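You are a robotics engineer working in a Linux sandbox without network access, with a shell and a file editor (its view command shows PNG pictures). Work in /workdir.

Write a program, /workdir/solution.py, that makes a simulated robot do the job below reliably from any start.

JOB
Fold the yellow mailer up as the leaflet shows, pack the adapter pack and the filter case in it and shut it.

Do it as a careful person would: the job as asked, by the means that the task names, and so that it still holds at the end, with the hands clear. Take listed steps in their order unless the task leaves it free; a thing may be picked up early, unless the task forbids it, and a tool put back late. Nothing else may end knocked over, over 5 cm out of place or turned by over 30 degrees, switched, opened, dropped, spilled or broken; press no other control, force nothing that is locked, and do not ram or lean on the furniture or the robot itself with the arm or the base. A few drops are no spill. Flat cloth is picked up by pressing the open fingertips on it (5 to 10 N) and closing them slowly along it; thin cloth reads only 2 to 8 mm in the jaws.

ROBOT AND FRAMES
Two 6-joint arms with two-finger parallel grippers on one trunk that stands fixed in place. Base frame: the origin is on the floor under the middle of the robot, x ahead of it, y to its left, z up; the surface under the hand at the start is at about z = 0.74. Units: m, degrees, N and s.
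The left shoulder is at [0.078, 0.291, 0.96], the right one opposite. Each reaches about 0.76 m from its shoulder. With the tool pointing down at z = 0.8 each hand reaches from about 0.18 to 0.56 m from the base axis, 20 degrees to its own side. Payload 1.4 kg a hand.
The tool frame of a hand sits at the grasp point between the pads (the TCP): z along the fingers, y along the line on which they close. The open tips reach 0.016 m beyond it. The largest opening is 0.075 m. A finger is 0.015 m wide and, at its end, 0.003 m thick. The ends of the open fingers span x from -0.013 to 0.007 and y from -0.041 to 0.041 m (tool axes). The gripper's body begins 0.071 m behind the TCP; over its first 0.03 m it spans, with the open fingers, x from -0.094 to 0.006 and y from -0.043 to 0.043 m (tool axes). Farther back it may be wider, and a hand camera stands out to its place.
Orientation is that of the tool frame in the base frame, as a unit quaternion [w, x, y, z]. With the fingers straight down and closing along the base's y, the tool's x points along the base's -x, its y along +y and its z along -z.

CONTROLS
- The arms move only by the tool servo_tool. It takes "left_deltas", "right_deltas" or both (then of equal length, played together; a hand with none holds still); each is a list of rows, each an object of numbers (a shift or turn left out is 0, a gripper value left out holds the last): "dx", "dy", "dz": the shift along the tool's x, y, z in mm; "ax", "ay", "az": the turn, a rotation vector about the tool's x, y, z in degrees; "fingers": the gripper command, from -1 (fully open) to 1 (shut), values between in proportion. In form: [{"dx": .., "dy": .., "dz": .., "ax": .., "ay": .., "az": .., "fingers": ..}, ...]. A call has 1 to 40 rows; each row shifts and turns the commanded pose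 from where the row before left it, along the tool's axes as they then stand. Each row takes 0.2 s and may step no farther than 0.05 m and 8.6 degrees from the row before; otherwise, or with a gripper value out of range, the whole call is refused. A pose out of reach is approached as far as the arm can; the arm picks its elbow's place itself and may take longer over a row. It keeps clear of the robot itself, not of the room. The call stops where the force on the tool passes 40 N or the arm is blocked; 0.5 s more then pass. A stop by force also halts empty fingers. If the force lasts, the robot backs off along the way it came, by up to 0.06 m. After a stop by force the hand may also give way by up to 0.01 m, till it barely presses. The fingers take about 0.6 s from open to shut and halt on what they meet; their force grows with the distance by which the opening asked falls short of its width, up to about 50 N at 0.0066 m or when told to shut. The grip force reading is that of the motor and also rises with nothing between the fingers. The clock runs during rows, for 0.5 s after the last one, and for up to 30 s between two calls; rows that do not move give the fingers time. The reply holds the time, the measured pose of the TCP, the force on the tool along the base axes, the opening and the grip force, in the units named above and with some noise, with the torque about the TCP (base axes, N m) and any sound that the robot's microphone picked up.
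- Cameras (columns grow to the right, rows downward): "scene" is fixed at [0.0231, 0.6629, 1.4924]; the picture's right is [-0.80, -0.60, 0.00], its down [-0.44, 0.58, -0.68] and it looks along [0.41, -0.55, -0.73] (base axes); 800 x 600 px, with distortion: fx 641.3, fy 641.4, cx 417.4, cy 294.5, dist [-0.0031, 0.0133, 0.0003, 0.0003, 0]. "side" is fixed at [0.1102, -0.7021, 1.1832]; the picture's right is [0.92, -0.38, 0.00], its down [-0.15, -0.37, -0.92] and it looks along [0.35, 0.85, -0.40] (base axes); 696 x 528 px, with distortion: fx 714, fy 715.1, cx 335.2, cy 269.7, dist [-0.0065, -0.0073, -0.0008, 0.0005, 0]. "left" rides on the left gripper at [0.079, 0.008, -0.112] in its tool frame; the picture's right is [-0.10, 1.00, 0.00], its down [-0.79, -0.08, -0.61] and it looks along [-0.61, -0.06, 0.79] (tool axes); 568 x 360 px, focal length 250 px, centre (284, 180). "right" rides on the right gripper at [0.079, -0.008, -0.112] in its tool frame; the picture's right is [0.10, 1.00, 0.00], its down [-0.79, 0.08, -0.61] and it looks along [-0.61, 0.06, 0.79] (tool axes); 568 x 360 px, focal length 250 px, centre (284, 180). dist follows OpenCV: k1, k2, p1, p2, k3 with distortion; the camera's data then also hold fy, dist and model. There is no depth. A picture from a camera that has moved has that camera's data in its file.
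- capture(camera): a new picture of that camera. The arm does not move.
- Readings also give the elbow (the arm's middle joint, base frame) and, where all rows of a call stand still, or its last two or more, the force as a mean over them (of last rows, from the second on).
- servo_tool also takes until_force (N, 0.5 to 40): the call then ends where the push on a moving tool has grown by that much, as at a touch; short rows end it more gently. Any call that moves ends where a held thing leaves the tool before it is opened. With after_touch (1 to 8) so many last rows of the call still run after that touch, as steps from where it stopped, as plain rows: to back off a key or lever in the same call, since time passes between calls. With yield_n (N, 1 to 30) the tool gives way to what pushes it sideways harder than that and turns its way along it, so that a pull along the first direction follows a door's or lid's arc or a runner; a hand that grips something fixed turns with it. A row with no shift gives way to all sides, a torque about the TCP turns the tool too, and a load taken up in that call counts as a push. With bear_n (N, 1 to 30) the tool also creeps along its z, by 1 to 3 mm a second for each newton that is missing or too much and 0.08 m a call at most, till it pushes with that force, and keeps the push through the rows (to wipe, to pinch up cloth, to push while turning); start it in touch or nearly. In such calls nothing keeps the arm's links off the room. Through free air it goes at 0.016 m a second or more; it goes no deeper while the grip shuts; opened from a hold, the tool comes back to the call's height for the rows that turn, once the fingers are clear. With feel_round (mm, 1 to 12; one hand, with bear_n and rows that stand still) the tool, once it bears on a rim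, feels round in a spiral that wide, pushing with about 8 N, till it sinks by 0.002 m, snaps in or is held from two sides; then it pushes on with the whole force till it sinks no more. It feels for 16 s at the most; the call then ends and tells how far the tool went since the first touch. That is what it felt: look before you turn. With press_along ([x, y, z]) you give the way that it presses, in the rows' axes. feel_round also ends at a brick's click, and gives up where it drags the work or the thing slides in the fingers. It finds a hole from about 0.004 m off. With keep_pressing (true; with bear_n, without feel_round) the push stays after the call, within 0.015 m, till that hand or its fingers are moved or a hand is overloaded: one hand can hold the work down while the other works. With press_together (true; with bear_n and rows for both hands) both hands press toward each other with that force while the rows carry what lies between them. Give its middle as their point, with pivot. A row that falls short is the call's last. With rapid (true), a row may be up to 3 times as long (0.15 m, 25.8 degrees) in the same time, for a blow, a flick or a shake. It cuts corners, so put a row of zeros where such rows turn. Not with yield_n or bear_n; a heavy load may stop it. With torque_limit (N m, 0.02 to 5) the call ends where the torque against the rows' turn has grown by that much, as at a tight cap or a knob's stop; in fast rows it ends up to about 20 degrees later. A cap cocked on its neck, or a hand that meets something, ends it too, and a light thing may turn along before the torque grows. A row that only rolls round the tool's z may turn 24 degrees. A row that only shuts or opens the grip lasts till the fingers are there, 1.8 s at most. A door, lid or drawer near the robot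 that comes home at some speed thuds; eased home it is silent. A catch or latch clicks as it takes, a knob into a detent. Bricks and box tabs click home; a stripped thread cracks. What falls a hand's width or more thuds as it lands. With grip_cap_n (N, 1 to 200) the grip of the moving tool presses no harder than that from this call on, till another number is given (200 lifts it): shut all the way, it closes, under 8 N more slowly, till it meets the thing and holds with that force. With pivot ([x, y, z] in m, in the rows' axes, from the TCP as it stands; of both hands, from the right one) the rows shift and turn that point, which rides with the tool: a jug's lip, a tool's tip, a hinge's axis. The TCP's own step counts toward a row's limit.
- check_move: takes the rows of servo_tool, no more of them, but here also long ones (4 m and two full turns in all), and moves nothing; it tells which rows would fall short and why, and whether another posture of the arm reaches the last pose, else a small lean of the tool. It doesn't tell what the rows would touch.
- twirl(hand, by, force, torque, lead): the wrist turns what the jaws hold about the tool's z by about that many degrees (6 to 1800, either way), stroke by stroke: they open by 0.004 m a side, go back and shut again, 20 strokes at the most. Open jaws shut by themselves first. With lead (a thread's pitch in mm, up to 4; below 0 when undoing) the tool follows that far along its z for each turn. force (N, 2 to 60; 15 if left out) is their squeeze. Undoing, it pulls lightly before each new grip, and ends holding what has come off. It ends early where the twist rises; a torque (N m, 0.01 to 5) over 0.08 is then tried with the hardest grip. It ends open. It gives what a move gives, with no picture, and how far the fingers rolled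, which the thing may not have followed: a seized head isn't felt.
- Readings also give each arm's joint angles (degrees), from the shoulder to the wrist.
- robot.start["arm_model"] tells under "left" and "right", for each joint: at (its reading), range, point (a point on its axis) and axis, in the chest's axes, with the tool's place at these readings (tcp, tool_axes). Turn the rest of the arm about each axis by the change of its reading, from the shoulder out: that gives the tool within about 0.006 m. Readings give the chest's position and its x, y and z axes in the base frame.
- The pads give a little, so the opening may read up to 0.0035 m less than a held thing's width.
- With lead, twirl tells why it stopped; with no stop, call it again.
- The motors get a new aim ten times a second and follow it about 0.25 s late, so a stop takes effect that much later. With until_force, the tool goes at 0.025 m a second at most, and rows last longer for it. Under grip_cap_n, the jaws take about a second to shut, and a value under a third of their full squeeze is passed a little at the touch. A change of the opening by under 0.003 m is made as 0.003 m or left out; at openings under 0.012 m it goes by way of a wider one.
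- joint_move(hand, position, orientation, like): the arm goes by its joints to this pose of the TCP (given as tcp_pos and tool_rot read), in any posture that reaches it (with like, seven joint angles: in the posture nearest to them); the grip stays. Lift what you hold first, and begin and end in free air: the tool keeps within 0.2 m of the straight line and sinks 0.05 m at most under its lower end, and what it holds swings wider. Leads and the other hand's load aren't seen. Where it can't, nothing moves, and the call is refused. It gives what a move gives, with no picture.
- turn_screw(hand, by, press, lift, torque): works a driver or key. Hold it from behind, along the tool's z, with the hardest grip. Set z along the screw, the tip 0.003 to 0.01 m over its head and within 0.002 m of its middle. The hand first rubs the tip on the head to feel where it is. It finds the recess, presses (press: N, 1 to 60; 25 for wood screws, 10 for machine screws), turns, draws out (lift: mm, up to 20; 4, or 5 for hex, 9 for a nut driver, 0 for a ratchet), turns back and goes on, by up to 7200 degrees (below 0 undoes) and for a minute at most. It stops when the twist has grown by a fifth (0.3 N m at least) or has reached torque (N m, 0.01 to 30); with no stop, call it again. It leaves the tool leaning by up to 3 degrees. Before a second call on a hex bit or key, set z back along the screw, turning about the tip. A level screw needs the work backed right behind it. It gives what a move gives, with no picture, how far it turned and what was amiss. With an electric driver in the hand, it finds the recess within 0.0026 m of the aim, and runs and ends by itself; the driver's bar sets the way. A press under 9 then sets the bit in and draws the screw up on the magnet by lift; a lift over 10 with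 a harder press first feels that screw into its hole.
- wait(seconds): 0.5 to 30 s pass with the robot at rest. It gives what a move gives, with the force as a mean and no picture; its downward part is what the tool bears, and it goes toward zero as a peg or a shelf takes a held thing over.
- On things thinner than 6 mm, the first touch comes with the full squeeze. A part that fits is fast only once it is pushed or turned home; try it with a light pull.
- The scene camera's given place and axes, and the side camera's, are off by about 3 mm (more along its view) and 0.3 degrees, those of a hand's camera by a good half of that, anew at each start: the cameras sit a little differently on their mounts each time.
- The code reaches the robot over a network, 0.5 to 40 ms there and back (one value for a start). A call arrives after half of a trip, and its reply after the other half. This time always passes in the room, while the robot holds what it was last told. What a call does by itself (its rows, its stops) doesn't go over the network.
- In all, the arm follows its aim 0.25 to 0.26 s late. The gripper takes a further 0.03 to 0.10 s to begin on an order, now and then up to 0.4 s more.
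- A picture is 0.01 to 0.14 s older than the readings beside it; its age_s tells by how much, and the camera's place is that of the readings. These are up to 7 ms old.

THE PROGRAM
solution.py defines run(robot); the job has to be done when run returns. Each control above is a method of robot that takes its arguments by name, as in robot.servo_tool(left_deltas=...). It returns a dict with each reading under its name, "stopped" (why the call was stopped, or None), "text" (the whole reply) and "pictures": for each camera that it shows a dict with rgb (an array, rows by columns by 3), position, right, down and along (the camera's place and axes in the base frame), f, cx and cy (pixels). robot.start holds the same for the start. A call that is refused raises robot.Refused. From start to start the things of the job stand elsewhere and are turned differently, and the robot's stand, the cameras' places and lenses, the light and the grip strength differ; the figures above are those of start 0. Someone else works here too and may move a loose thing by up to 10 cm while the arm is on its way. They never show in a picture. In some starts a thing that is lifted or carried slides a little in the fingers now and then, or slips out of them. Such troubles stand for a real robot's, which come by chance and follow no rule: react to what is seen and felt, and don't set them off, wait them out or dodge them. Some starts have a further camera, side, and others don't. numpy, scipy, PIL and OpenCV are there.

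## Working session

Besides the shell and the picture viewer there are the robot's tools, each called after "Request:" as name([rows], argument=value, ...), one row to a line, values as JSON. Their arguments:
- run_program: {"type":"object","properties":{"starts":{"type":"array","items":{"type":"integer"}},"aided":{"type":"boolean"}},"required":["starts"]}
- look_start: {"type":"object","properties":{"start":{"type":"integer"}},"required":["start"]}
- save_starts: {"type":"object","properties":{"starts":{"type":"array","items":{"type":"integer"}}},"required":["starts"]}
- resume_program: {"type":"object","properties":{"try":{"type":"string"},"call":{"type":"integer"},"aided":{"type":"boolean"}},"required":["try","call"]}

Start 0 reads:
clock: 0.0
left_tcp_pos: [0.2983, 0.1488, 1.0181]
left_tool_rot: [-0.001, 0.002, 1.0, -0.001]
left_wrist_force: [-0.2, 0.3, 0.3]
left_torque: [0.0, 0.08, 0.0]
left_gripper_width: 0.0749
left_gripper_force: 0.0
left_joint angles: [28.1, 11.2, 0.0, 83.6, 85.2, 89.8, 27.9]
left_elbow: [0.1229, 0.2661, 1.219]
right_tcp_pos: [0.3228, -0.0883, 0.953]
right_tool_rot: [0.002, -0.001, 1.0, 0.001]
right_wrist_force: [0.0, 0.0, 1.2]
right_torque: [-0.04, -0.02, 0.0]
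right_gripper_width: 0.0749
right_gripper_force: 0.0
right_joint angles: [34.7, 22.2, 0.0, 84.0, 73.5, 90.1, 34.6]
right_elbow: [0.158, -0.232, 1.2041]
chest position: [0.0001, -0.0001, 0.9599]
chest axes: [[1.0, -0.0004, 0.0], [0.0004, 1.0, 0.0], [0.0, 0.0, 1.0]]
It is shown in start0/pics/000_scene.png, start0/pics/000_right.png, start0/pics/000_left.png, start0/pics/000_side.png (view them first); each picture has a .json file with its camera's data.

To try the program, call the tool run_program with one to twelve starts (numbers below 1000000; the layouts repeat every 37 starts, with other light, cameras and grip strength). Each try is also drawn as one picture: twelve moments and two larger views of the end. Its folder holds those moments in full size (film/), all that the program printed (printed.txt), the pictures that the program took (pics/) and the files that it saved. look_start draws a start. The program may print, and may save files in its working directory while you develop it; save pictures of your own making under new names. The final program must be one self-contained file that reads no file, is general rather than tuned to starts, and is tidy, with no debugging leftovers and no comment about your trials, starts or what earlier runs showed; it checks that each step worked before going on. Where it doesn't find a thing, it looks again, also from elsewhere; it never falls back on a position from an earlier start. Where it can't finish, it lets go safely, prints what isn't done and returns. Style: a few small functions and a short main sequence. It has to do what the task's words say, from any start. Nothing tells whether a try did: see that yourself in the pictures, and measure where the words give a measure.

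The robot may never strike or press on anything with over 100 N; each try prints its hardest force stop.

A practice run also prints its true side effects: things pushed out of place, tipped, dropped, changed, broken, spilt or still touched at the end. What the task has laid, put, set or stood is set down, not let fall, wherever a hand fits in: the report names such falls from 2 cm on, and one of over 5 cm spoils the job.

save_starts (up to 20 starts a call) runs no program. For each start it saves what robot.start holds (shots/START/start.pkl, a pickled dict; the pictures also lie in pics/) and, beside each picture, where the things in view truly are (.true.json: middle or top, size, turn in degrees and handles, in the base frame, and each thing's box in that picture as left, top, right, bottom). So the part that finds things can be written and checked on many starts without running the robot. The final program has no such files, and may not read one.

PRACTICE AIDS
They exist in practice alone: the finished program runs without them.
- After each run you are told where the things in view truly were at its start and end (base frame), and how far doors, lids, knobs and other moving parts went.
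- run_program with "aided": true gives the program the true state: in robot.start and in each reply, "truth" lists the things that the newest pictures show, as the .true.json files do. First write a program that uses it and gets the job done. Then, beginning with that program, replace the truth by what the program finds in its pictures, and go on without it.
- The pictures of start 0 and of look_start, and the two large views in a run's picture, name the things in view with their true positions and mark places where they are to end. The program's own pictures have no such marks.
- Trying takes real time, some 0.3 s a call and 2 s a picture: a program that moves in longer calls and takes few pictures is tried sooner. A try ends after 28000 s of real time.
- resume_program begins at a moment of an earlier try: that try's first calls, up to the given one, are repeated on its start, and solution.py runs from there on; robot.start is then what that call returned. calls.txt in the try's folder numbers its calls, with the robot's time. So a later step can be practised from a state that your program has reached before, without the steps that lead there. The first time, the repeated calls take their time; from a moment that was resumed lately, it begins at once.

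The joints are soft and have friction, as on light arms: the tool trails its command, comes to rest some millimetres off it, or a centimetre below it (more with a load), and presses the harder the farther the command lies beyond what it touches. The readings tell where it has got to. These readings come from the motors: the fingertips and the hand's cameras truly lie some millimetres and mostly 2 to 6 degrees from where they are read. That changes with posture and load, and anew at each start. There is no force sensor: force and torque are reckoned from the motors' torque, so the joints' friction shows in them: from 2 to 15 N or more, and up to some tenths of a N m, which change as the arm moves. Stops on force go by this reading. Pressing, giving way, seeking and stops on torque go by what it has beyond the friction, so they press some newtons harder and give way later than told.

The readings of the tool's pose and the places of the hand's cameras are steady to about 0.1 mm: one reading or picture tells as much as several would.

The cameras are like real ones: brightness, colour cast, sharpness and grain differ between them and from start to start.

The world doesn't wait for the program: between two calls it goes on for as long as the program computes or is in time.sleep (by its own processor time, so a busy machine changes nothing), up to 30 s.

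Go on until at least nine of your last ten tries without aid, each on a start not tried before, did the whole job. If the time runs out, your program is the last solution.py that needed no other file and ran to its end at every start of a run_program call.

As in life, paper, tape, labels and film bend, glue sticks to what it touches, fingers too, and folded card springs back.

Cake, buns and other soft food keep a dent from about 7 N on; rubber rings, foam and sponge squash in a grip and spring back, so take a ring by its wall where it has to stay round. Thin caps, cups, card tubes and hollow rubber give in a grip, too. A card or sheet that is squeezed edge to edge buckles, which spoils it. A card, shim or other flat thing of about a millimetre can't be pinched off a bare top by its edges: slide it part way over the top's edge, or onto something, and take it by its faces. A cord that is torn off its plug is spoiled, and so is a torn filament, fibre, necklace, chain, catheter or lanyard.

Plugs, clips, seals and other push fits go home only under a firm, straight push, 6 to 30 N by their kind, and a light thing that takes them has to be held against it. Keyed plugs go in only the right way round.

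```bash
cd /workdir; ls -laR . | head -50; cat start0/pics/*.json; nproc; python3 -V; pip list 2>/dev/null
```

```text
.:
total 16
drwxr-xr-x  4 agent agent 4096 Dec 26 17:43 .
drwxr-xr-x 22 root  root  4096 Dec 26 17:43 ..
drwxr-xr-x  2 agent agent 4096 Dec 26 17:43 pics
drwxr-xr-x  3 agent agent 4096 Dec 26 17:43 start0

./pics:
total 8
drwxr-xr-x 2 agent agent 4096 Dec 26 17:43 .
drwxr-xr-x 4 agent agent 4096 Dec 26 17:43 ..

./start0:
total 12
drwxr-xr-x 3 agent agent 4096 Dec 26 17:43 .
drwxr-xr-x 4 agent agent 4096 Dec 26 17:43 ..
drwxr-xr-x 2 agent agent 4096 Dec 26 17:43 pics

./start0/pics:
total 1808
drwxr-xr-x 2 agent agent   4096 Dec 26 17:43 .
drwxr-xr-x 3 agent agent   4096 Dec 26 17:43 ..
-rw-r--r-- 1 agent agent    199 Jan  1  1970 000_left.json
-rw-r--r-- 1 agent agent 327363 Jan  1  1970 000_left.png
-rw-r--r-- 1 agent agent    200 Jan  1  1970 000_right.json
-rw-r--r-- 1 agent agent 332473 Jan  1  1970 000_right.png
-rw-r--r-- 1 agent agent    276 Jan  1  1970 000_scene.json
-rw-r--r-- 1 agent agent 656873 Jan  1  1970 000_scene.png
-rw-r--r-- 1 agent agent    277 Jan  1  1970 000_side.json
-rw-r--r-- 1 agent agent 503404 Jan  1  1970 000_side.png
{"position": [0.2198, 0.1574, 1.1304], "right": [0.1012, 0.9948, -0.0037], "down": [0.7882, -0.0779, 0.6104], "along": [0.6069, -0.0647, -0.792], "f": 250.3, "cx": 284.0, "cy": 180.0, "age_s": 0.029}{"position": [0.2431, -0.0958, 1.0656], "right": [-0.0993, 0.9951, -0.0004], "down": [0.7843, 0.0784, 0.6154], "along": [0.6124, 0.0608, -0.7883], "f": 250.3, "cx": 284.0, "cy": 180.0, "age_s": 0.031}{"position": [0.0231, 0.6629, 1.4924], "right": [-0.7996, -0.6006, 0.0], "down": [-0.4387, 0.5841, -0.6829], "along": [0.4101, -0.546, -0.7305], "f": 641.3, "cx": 417.4, "cy": 294.5, "fy": 641.4, "dist": [-0.0031, 0.0133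, 0.0003, 0.0003, 0], "model": "radial", "age_s": 0.023}{"position": [0.1102, -0.7021, 1.1832], "right": [0.9241, -0.3821, 0.0], "down": [-0.1531, -0.3703, -0.9162], "along": [0.35, 0.8467, -0.4007], "f": 714.0, "cx": 335.2, "cy": 269.7, "fy": 715.1, "dist": [-0.0065, -0.0073, -0.0008, 0.0005, 0], "model": "radial", "age_s": 0.053}2
Python 3.13.15
```

View /workdir/start0/pics/000_scene.png

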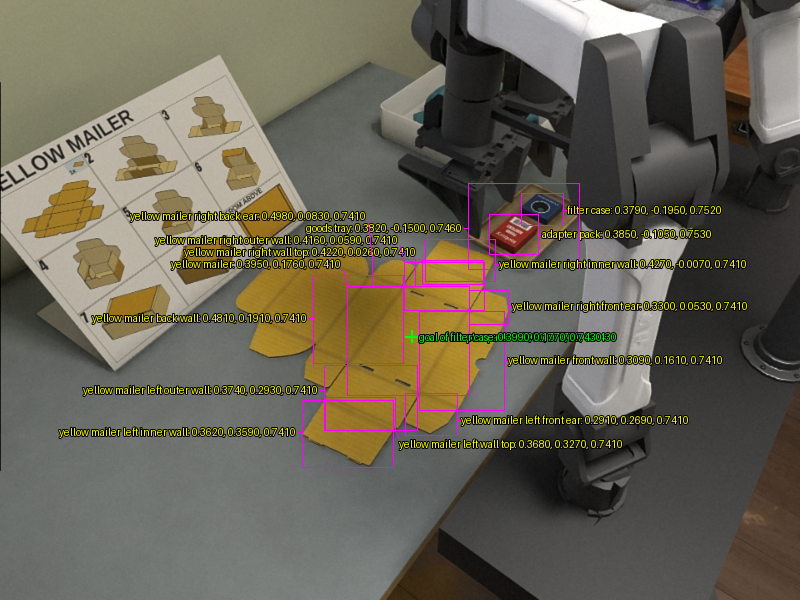

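View /workdir/start0/pics/000_right.png

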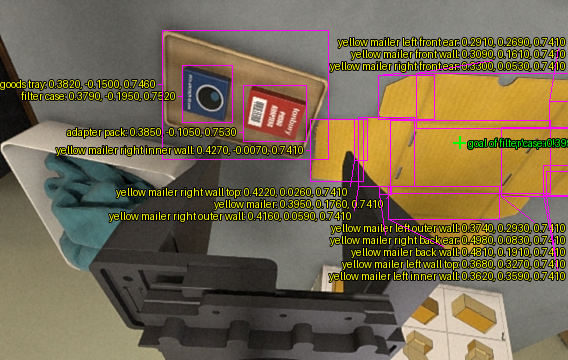

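View /workdir/start0/pics/000_left.png

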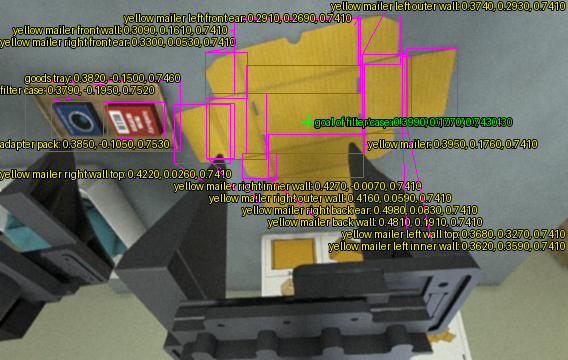

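View /workdir/start0/pics/000_side.png

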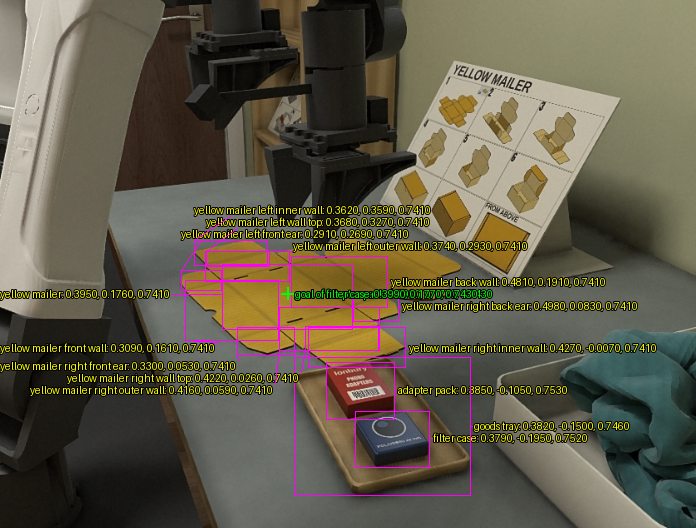

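Request:
save_starts(starts=[0,1,2,3,4,5,6,7,8,9,10,11,12,13,14,15,16,17,18,19])

```text
shots/0: start.pkl, pics/000_scene.true.json, pics/000_right.true.json, pics/000_left.true.json, pics/000_side.true.json
shots/1: start.pkl, pics/000_scene.true.json, pics/000_right.true.json, pics/000_left.true.json, pics/000_side.true.json
shots/2: start.pkl, pics/000_scene.true.json, pics/000_right.true.json, pics/000_left.true.json, pics/000_side.true.json
shots/3: start.pkl, pics/000_scene.true.json, pics/000_right.true.json, pics/000_left.true.json, pics/000_side.true.json
shots/4: start.pkl, pics/000_scene.true.json, pics/000_right.true.json, pics/000_left.true.json, pics/000_side.true.json
shots/5: start.pkl, pics/000_scene.true.json, pics/000_right.true.json, pics/000_left.true.json, pics/000_side.true.json
shots/6: start.pkl, pics/000_scene.true.json, pics/000_right.true.json, pics/000_left.true.json, pics/000_side.true.json
shots/7: start.pkl, pics/000_scene.true.json, pics/000_right.true.json, pics/000_left.true.json, pics/000_side.true.json
shots/8: start.pkl, pics/000_scene.true.json, pics/000_right.true.json, pics/000_left.true.json, pics/000_side.true.json
shots/9: start.pkl, pics/000_scene.true.json, pics/000_right.true.json, pics/000_left.true.json, pics/000_side.true.json
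shots/10: start.pkl, pics/000_scene.true.json, pics/000_right.true.json, pics/000_left.true.json, pics/000_side.true.json
shots/11: start.pkl, pics/000_scene.true.json, pics/000_right.true.json, pics/000_left.true.json, pics/000_side.true.json
shots/12: start.pkl, pics/000_scene.true.json, pics/000_right.true.json, pics/000_left.true.json, pics/000_side.true.json
shots/13: start.pkl, pics/000_scene.true.json, pics/000_right.true.json, pics/000_left.true.json, pics/000_side.true.json
shots/14: start.pkl, pics/000_scene.true.json, pics/000_right.true.json, pics/000_left.true.json, pics/000_side.true.json
shots/15: start.pkl, pics/000_scene.true.json, pics/000_right.true.json, pics/000_left.true.json, pics/000_side.true.json
shots/16: start.pkl, pics/000_scene.true.json, pics/000_right.true.json, pics/000_left.true.json, pics/000_side.true.json
shots/17: start.pkl, pics/000_scene.true.json, pics/000_right.true.json, pics/000_left.true.json, pics/000_side.true.json
shots/18: start.pkl, pics/000_scene.true.json, pics/000_right.true.json, pics/000_left.true.json, pics/000_side.true.json
shots/19: start.pkl, pics/000_scene.true.json, pics/000_right.true.json, pics/000_left.true.json, pics/000_side.true.json
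```

Request:
save_starts(starts=[20,21,22,23,24,25,26,27,28,29,30,31,32,33,34,35,36])

```text
shots/20: start.pkl, pics/000_scene.true.json, pics/000_right.true.json, pics/000_left.true.json, pics/000_side.true.json
shots/21: start.pkl, pics/000_scene.true.json, pics/000_right.true.json, pics/000_left.true.json, pics/000_side.true.json
shots/22: start.pkl, pics/000_scene.true.json, pics/000_right.true.json, pics/000_left.true.json, pics/000_side.true.json
shots/23: start.pkl, pics/000_scene.true.json, pics/000_right.true.json, pics/000_left.true.json, pics/000_side.true.json
shots/24: start.pkl, pics/000_scene.true.json, pics/000_right.true.json, pics/000_left.true.json, pics/000_side.true.json
shots/25: start.pkl, pics/000_scene.true.json, pics/000_right.true.json, pics/000_left.true.json, pics/000_side.true.json
shots/26: start.pkl, pics/000_scene.true.json, pics/000_right.true.json, pics/000_left.true.json, pics/000_side.true.json
shots/27: start.pkl, pics/000_scene.true.json, pics/000_right.true.json, pics/000_left.true.json, pics/000_side.true.json
shots/28: start.pkl, pics/000_scene.true.json, pics/000_right.true.json, pics/000_left.true.json, pics/000_side.true.json
shots/29: start.pkl, pics/000_scene.true.json, pics/000_right.true.json, pics/000_left.true.json, pics/000_side.true.json
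shots/30: start.pkl, pics/000_scene.true.json, pics/000_right.true.json, pics/000_left.true.json, pics/000_side.true.json
shots/31: start.pkl, pics/000_scene.true.json, pics/000_right.true.json, pics/000_left.true.json, pics/000_side.true.json
shots/32: start.pkl, pics/000_scene.true.json, pics/000_right.true.json, pics/000_left.true.json, pics/000_side.true.json
shots/33: start.pkl, pics/000_scene.true.json, pics/000_right.true.json, pics/000_left.true.json, pics/000_side.true.json
shots/34: start.pkl, pics/000_scene.true.json, pics/000_right.true.json, pics/000_left.true.json, pics/000_side.true.json
shots/35: start.pkl, pics/000_scene.true.json, pics/000_right.true.json, pics/000_left.true.json, pics/000_side.true.json
shots/36: start.pkl, pics/000_scene.true.json, pics/000_right.true.json, pics/000_left.true.json, pics/000_side.true.json
```

```bash
cd /workdir; ls shots/0 shots/0/pics; cat shots/0/pics/000_scene.true.json; python3 -c "
import pickle
d=pickle.load(open('shots/0/start.pkl','rb'))
for k,v in d.items():
    if k=='pictures':
        for c,p in v.items(): print(c,{a:(b if a!='rgb' else b.shape) for a,b in p.items()})
    else: print(k,repr(v))
"; python3 -c "
import numpy,scipy,cv2,PIL;print(numpy.__version__,scipy.__version__,cv2.__version__,PIL.__version__)
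import importlib
for m in ['matplotlib','numba','mujoco','torch','skimage','sklearn']:
    try: importlib.import_module(m);print(m,'ok')
    except Exception as e: print(m,'no')
"; which gcc g++ cc; free -g
```

```text
shots/0:
pics
start.pkl

shots/0/pics:
000_left.json
000_left.png
000_left.true.json
000_right.json
000_right.png
000_right.true.json
000_scene.json
000_scene.png
000_scene.true.json
000_side.json
000_side.png
000_side.true.json
{"time_s": 0.0, "things": [{"name": "yellow mailer", "centre": [0.395, 0.176, 0.741], "size": [0.176, 0.113, 0.003], "yaw": -80.0, "tilt": 0, "foot_top_z": [0.74, 0.743], "box": [347, 286, 469, 395]}, {"name": "adapter pack", "centre": [0.385, -0.105, 0.753], "size": [0.052, 0.072, 0.018], "yaw": -3.0, "tilt": 0, "foot_top_z": [0.744, 0.762], "box": [489, 214, 538, 254]}, {"name": "yellow mailer inside", "top": [0.399, 0.177, 0.743], "size": [0.132, 0.086], "yaw": -80.0}, {"name": "filter case", "centre": [0.379, -0.195, 0.752], "size": [0.056, 0.056, 0.017], "yaw": -3.0, "tilt": 0, "foot_top_z": [0.744, 0.761], "box": [521, 193, 563, 225]}, {"name": "goods tray", "centre": [0.382, -0.15, 0.746], "size": [0.12, 0.2, 0.013], "yaw": -3.0, "tilt": 0, "foot_top_z": [0.74, 0.753], "box": [468, 183, 579, 269]}, {"name": "yellow mailer right inner wall", "centre": [0.427, -0.007, 0.741], "handles": [[0.431, -0.029, 0.741]], "moves": "turns", "axis": [-0.98, -0.18, 0.0], "pivot": [0.422, 0.023, 0.741], "now": 0.0, "shut_open": [90.0, 0.0], "box": [425, 239, 495, 281]}, {"name": "yellow mailer right front ear", "centre": [0.33, 0.053, 0.741], "handles": [[0.337, 0.034, 0.741]], "moves": "turns", "axis": [-0.98, -0.18, 0.0], "pivot": [0.323, 0.077, 0.741], "now": -0.0, "shut_open": [90.0, 0.0], "box": [469, 290, 508, 324]}, {"name": "yellow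 mailer right wall top", "centre": [0.422, 0.026, 0.741], "moves": "turns", "axis": [-0.98, -0.18, 0.0], "pivot": [0.421, 0.029, 0.741], "now": 0.0, "shut_open": [90.0, 0.0], "box": [422, 260, 483, 284]}, {"name": "yellow mailer right outer wall", "centre": [0.416, 0.059, 0.741], "moves": "turns", "axis": [-0.98, -0.18, 0.0], "pivot": [0.41, 0.089, 0.741], "now": -0.0, "shut_open": [90.0, 0.0], "box": [404, 262, 484, 310]}, {"name": "yellow mailer front wall", "centre": [0.309, 0.161, 0.741], "moves": "turns", "axis": [-0.18, 0.98, 0.0], "pivot": [0.339, 0.166, 0.741], "now": 0.0, "shut_open": [90.0, 0.0], "box": [419, 311, 504, 410]}, {"name": "yellow mailer left front ear", "centre": [0.291, 0.269, 0.741], "handles": [[0.292, 0.289, 0.741]], "moves": "turns", "axis": [0.98, 0.18, 0.0], "pivot": [0.293, 0.244, 0.741], "now": -0.0, "shut_open": [90.0, 0.0], "box": [405, 393, 457, 435]}, {"name": "yellow mailer left outer wall", "centre": [0.374, 0.293, 0.741], "moves": "turns", "axis": [0.98, 0.18, 0.0], "pivot": [0.379, 0.263, 0.741], "now": -0.0, "shut_open": [90.0, 0.0], "box": [324, 365, 417, 430]}, {"name": "yellow mailer right back ear", "centre": [0.498, 0.083, 0.741], "handles": [[0.498, 0.063, 0.741]], "moves": "turns", "axis": [-0.98, -0.18, 0.0], "pivot": [0.496, 0.108, 0.741], "now": 0.0, "shut_open": [90.0, 0.0], "box": [372, 259, 415, 286]}, {"name": "yellow mailer back wall", "centre": [0.481, 0.191, 0.741], "moves": "turns", "axis": [0.18, -0.98, 0.0], "pivot": [0.45, 0.186, 0.741], "now": -0.0, "shut_open": [90.0, 0.0], "box": [313, 275, 403, 363]}, {"name": "yellow mailer left wall top", "centre": [0.368, 0.327, 0.741], "moves": "turns", "axis": [0.98, 0.18, 0.0], "pivot": [0.369, 0.323, 0.741], "now": 0.0, "shut_open": [90.0, 0.0], "box": [325, 397, 395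, 430]}, {"name": "yellow mailer left inner wall", "centre": [0.362, 0.359, 0.741], "handles": [[0.358, 0.381, 0.741]], "moves": "turns", "axis": [0.98, 0.18, 0.0], "pivot": [0.367, 0.33, 0.741], "now": 0.0, "shut_open": [90.0, 0.0], "box": [302, 400, 393, 467]}]}stopped None
text 'clock: 0.0\nleft_tcp_pos: [0.2983, 0.1488, 1.0181]\nleft_tool_rot: [-0.001, 0.002, 1.0, -0.001]\nleft_wrist_force: [-0.2, 0.3, 0.3]\nleft_torque: [0.0, 0.08, 0.0]\nleft_gripper_width: 0.0749\nleft_gripper_force: 0.0\nleft_joint angles: [28.1, 11.2, 0.0, 83.6, 85.2, 89.8, 27.9]\nleft_elbow: [0.1229, 0.2661, 1.219]\nright_tcp_pos: [0.3228, -0.0883, 0.953]\nright_tool_rot: [0.002, -0.001, 1.0, 0.001]\nright_wrist_force: [0.0, 0.0, 1.2]\nright_torque: [-0.04, -0.02, 0.0]\nright_gripper_width: 0.0749\nright_gripper_force: 0.0\nright_joint angles: [34.7, 22.2, 0.0, 84.0, 73.5, 90.1, 34.6]\nright_elbow: [0.158, -0.232, 1.2041]\nchest position: [0.0001, -0.0001, 0.9599]\nchest axes: [[1.0, -0.0004, 0.0], [0.0004, 1.0, 0.0], [0.0, 0.0, 1.0]]'
clock 0.0
left_tcp_pos [0.2983, 0.1488, 1.0181]
left_tool_rot [-0.001, 0.002, 1.0, -0.001]
left_wrist_force [-0.2, 0.3, 0.3]
left_torque [0.0, 0.08, 0.0]
left_gripper_width 0.0749
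left_gripper_force 0.0
left_joint angles [28.1, 11.2, 0.0, 83.6, 85.2, 89.8, 27.9]
left_elbow [0.1229, 0.2661, 1.219]
right_tcp_pos [0.3228, -0.0883, 0.953]
right_tool_rot [0.002, -0.001, 1.0, 0.001]
right_wrist_force [0.0, 0.0, 1.2]
right_torque [-0.04, -0.02, 0.0]
right_gripper_width 0.0749
right_gripper_force 0.0
right_joint angles [34.7, 22.2, 0.0, 84.0, 73.5, 90.1, 34.6]
right_elbow [0.158, -0.232, 1.2041]
chest position [0.0001, -0.0001, 0.9599]
chest axes [[1.0, -0.0004, 0.0], [0.0004, 1.0, 0.0], [0.0, 0.0, 1.0]]
scene {'position': array([0.0231, 0.6629, 1.4924]), 'right': array([-0.7996, -0.6006,  0.    ]), 'down': array([-0.4387,  0.5841, -0.6829]), 'along': array([ 0.4101, -0.546 , -0.7305]), 'f': 641.3, 'cx': 417.4, 'cy': 294.5, 'fy': 641.4, 'dist': array([-0.0031,  0.0133,  0.0003,  0.0003,  0.    ]), 'model': 'radial', 'age_s': 0.023, 'rgb': (600, 800, 3)}
right {'position': array([ 0.2431, -0.0958,  1.0656]), 'right': array([-9.930e-02,  9.951e-01, -4.000e-04]), 'down': array([0.7843, 0.0784, 0.6154]), 'along': array([ 0.6124,  0.0608, -0.7883]), 'f': 250.3, 'cx': 284.0, 'cy': 180.0, 'age_s': 0.031, 'rgb': (360, 568, 3)}
left {'position': array([0.2198, 0.1574, 1.1304]), 'right': array([ 0.1012,  0.9948, -0.0037]), 'down': array([ 0.7882, -0.0779,  0.6104]), 'along': array([ 0.6069, -0.0647, -0.792 ]), 'f': 250.3, 'cx': 284.0, 'cy': 180.0, 'age_s': 0.029, 'rgb': (360, 568, 3)}
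side {'position': array([ 0.1102, -0.7021,  1.1832]), 'right': array([ 0.9241, -0.3821,  0.    ]), 'down': array([-0.1531, -0.3703, -0.9162]), 'along': array([ 0.35  ,  0.8467, -0.4007]), 'f': 714.0, 'cx': 335.2, 'cy': 269.7, 'fy': 715.1, 'dist': array([-0.0065, -0.0073, -0.0008,  0.0005,  0.    ]), 'model': 'radial', 'age_s': 0.053, 'rgb': (528, 696, 3)}
arm_model {'left': {'at': [28.06, 11.16, 0.0, 83.64, 85.21, 89.83, 27.86], 'range': [[-148.0, 173.0], [-88.0, 118.0], [0.0, 0.0], [2.0, 175.0], [-88.0, 88.0], [2.0, 178.0], [-118.0, 118.0]], 'point': [[0.06, 0.3, -0.0409], [0.0776, 0.2906, 0.0], [0.0776, 0.2906, 0.0], [0.1227, 0.2665, 0.259], [0.3426, 0.1493, 0.2983], [0.3775, 0.1307, 0.2243], [0.3426, 0.1492, 0.189]], 'axis': [[0.0, 0.0, -1.0], [0.4705, 0.8824, 0.0], [0.0, 0.0, 0.0], [0.4705, 0.8824, 0.0], [0.4705, 0.8824, 0.0], [0.8824, -0.4705, -0.0001], [0.0015, 0.0026, 1.0]], 'slides': [False, False, False, False, False, False, False], 'tcp': [0.2984, 0.149, 0.0581], 'tool_axes': [[-1.0, 0.0035, 0.0015], [0.0035, 1.0, -0.0026], [-0.0015, -0.0026, -1.0]]}, 'right': {'at': [34.68, 22.22, 0.0, 84.04, 73.46, 90.12, 34.57], 'range': [[-148.0, 173.0], [-88.0, 118.0], [0.0, 0.0], [2.0, 175.0], [-88.0, 88.0], [2.0, 178.0], [-118.0, 118.0]], 'point': [[0.06, -0.3, -0.0409], [0.0764, -0.2886, 0.0], [0.0764, -0.2886, 0.0], [0.1585, -0.2318, 0.2444], [0.3658, -0.0884, 0.2334], [0.3986, -0.0658, 0.1596], [0.3663, -0.0882, 0.1241]], 'axis': [[0.0, 0.0, 1.0], [-0.569, 0.8224, 0.0], [0.0, 0.0, 0.0], [-0.569, 0.8224, 0.0], [-0.569, 0.8224, 0.0], [-0.8224, -0.569, -0.005], [0.0053, 0.001, -1.0]], 'slides': [False, False, False, False, False, False, False], 'tcp': [0.323, -0.0882, -0.0071], 'tool_axes': [[-1.0, -0.0019, -0.0053], [-0.0019, 1.0, 0.001], [0.0053, 0.001, -1.0]]}}
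2.3.5 1.16.1 4.12.0 12.3.0
matplotlib no
numba no
mujoco ok
torch no
skimage no
sklearn no
               total        used        free      shared  buff/cache   available
Mem:               3           0           3           0           0           3
Swap:              0           0           0which: no gcc in (/usr/local/sbin:/usr/local/bin:/usr/sbin:/usr/bin:/sbin:/bin)
which: no g++ in (/usr/local/sbin:/usr/local/bin:/usr/sbin:/usr/bin:/sbin:/bin)
which: no cc in (/usr/local/sbin:/usr/local/bin:/usr/sbin:/usr/bin:/sbin:/bin)
```

```bash
cd /workdir; mkdir -p v; cat > tab.py <<'E'
import json,glob,pickle,numpy as np
for s in range(37):
    th={}
    for c in ['scene','side','left','right']:
        try:
            for t in json.load(open(f'shots/{s}/pics/000_{c}.true.json'))['things']: th[t['name']]=t
        except Exception as e: pass
    d=pickle.load(open(f'shots/{s}/start.pkl','rb'))
    m=th['yellow mailer'];i=th['yellow mailer inside']
    g=[(k,v['centre'],v['size'],v['yaw']) for k,v in th.items() if 'mailer' not in k]
    print(s,m['centre'],m['size'],m['yaw'],i['size'],list(d['pictures']))
    print('     ',g)
E
python3 tab.py
```

```text
0 [0.395, 0.176, 0.741] [0.176, 0.113, 0.003] -80.0 [0.132, 0.086] ['scene', 'right', 'left', 'side']
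      [('adapter pack', [0.385, -0.105, 0.753], [0.052, 0.072, 0.018], -3.0), ('filter case', [0.379, -0.195, 0.752], [0.056, 0.056, 0.017], -3.0), ('goods tray', [0.382, -0.15, 0.746], [0.12, 0.2, 0.013], -3.0)]
1 [0.32, 0.228, 0.741] [0.176, 0.113, 0.003] -113.0 [0.132, 0.086] ['scene', 'right', 'left', 'side']
      [('adapter pack', [0.388, -0.13, 0.753], [0.052, 0.072, 0.018], -173.0), ('filter case', [0.376, -0.041, 0.752], [0.056, 0.056, 0.017], -173.0)]
2 [0.417, 0.047, 0.741] [0.176, 0.113, 0.003] -94.0 [0.132, 0.086] ['scene', 'right', 'left', 'side']
      [('adapter pack', [0.597, -0.298, 0.753], [0.052, 0.072, 0.018], 158.0), ('filter case', [0.631, -0.215, 0.752], [0.056, 0.056, 0.017], 158.0)]
3 [0.515, 0.279, 0.741] [0.176, 0.113, 0.003] -90.0 [0.132, 0.086] ['scene', 'right', 'left', 'side']
      [('adapter pack', [0.462, -0.115, 0.753], [0.052, 0.072, 0.018], 92.0), ('filter case', [0.552, -0.112, 0.752], [0.056, 0.056, 0.017], 92.0), ('goods tray', [0.507, -0.113, 0.746], [0.12, 0.2, 0.013], 92.0)]
4 [0.317, 0.136, 0.741] [0.176, 0.113, 0.003] -151.0 [0.132, 0.086] ['scene', 'right', 'left', 'side']
      [('adapter pack', [0.286, -0.217, 0.753], [0.052, 0.072, 0.018], 14.0), ('filter case', [0.308, -0.305, 0.752], [0.056, 0.056, 0.017], 14.0), ('goods tray', [0.297, -0.261, 0.746], [0.12, 0.2, 0.013], 14.0)]
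5 [0.488, 0.282, 0.741] [0.176, 0.113, 0.003] -80.0 [0.132, 0.086] ['scene', 'right', 'left', 'side']
      [('adapter pack', [0.527, -0.118, 0.753], [0.052, 0.072, 0.018], 108.0), ('filter case', [0.612, -0.089, 0.752], [0.056, 0.056, 0.017], 108.0)]
6 [0.401, 0.219, 0.741] [0.176, 0.113, 0.003] -87.0 [0.132, 0.086] ['scene', 'right', 'left', 'side']
      [('adapter pack', [0.326, -0.053, 0.753], [0.052, 0.072, 0.018], 76.0), ('filter case', [0.414, -0.075, 0.752], [0.056, 0.056, 0.017], 76.0)]Traceback (most recent call last):
  File "/workdir/tab.py", line 10, in <module>
    g=[(k,v['centre'],v['size'],v['yaw']) for k,v in th.items() if 'mailer' not in k]
                      ~^^^^^^^^
KeyError: 'size'
```

```bash
cd /workdir; python3 -c "
import cv2,numpy as np
a=cv2.imread('shots/0/pics/000_scene.png')
cv2.imwrite('v/a.png',cv2.resize(a[40:390,0:310],None,fx=3.5,fy=3.5,interpolation=cv2.INTER_CUBIC))
cv2.imwrite('v/b.png',cv2.resize(a[170:480,220:600],None,fx=3.5,fy=3.5,interpolation=cv2.INTER_CUBIC))
ims=[cv2.resize(cv2.imread(f'shots/{s}/pics/000_scene.png'),(480,360),interpolation=cv2.INTER_AREA) for s in range(16)]
cv2.imwrite('v/c.png',np.vstack([np.hstack(ims[i*4:i*4+4]) for i in range(4)]))
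"
```

```text
(no output)
```

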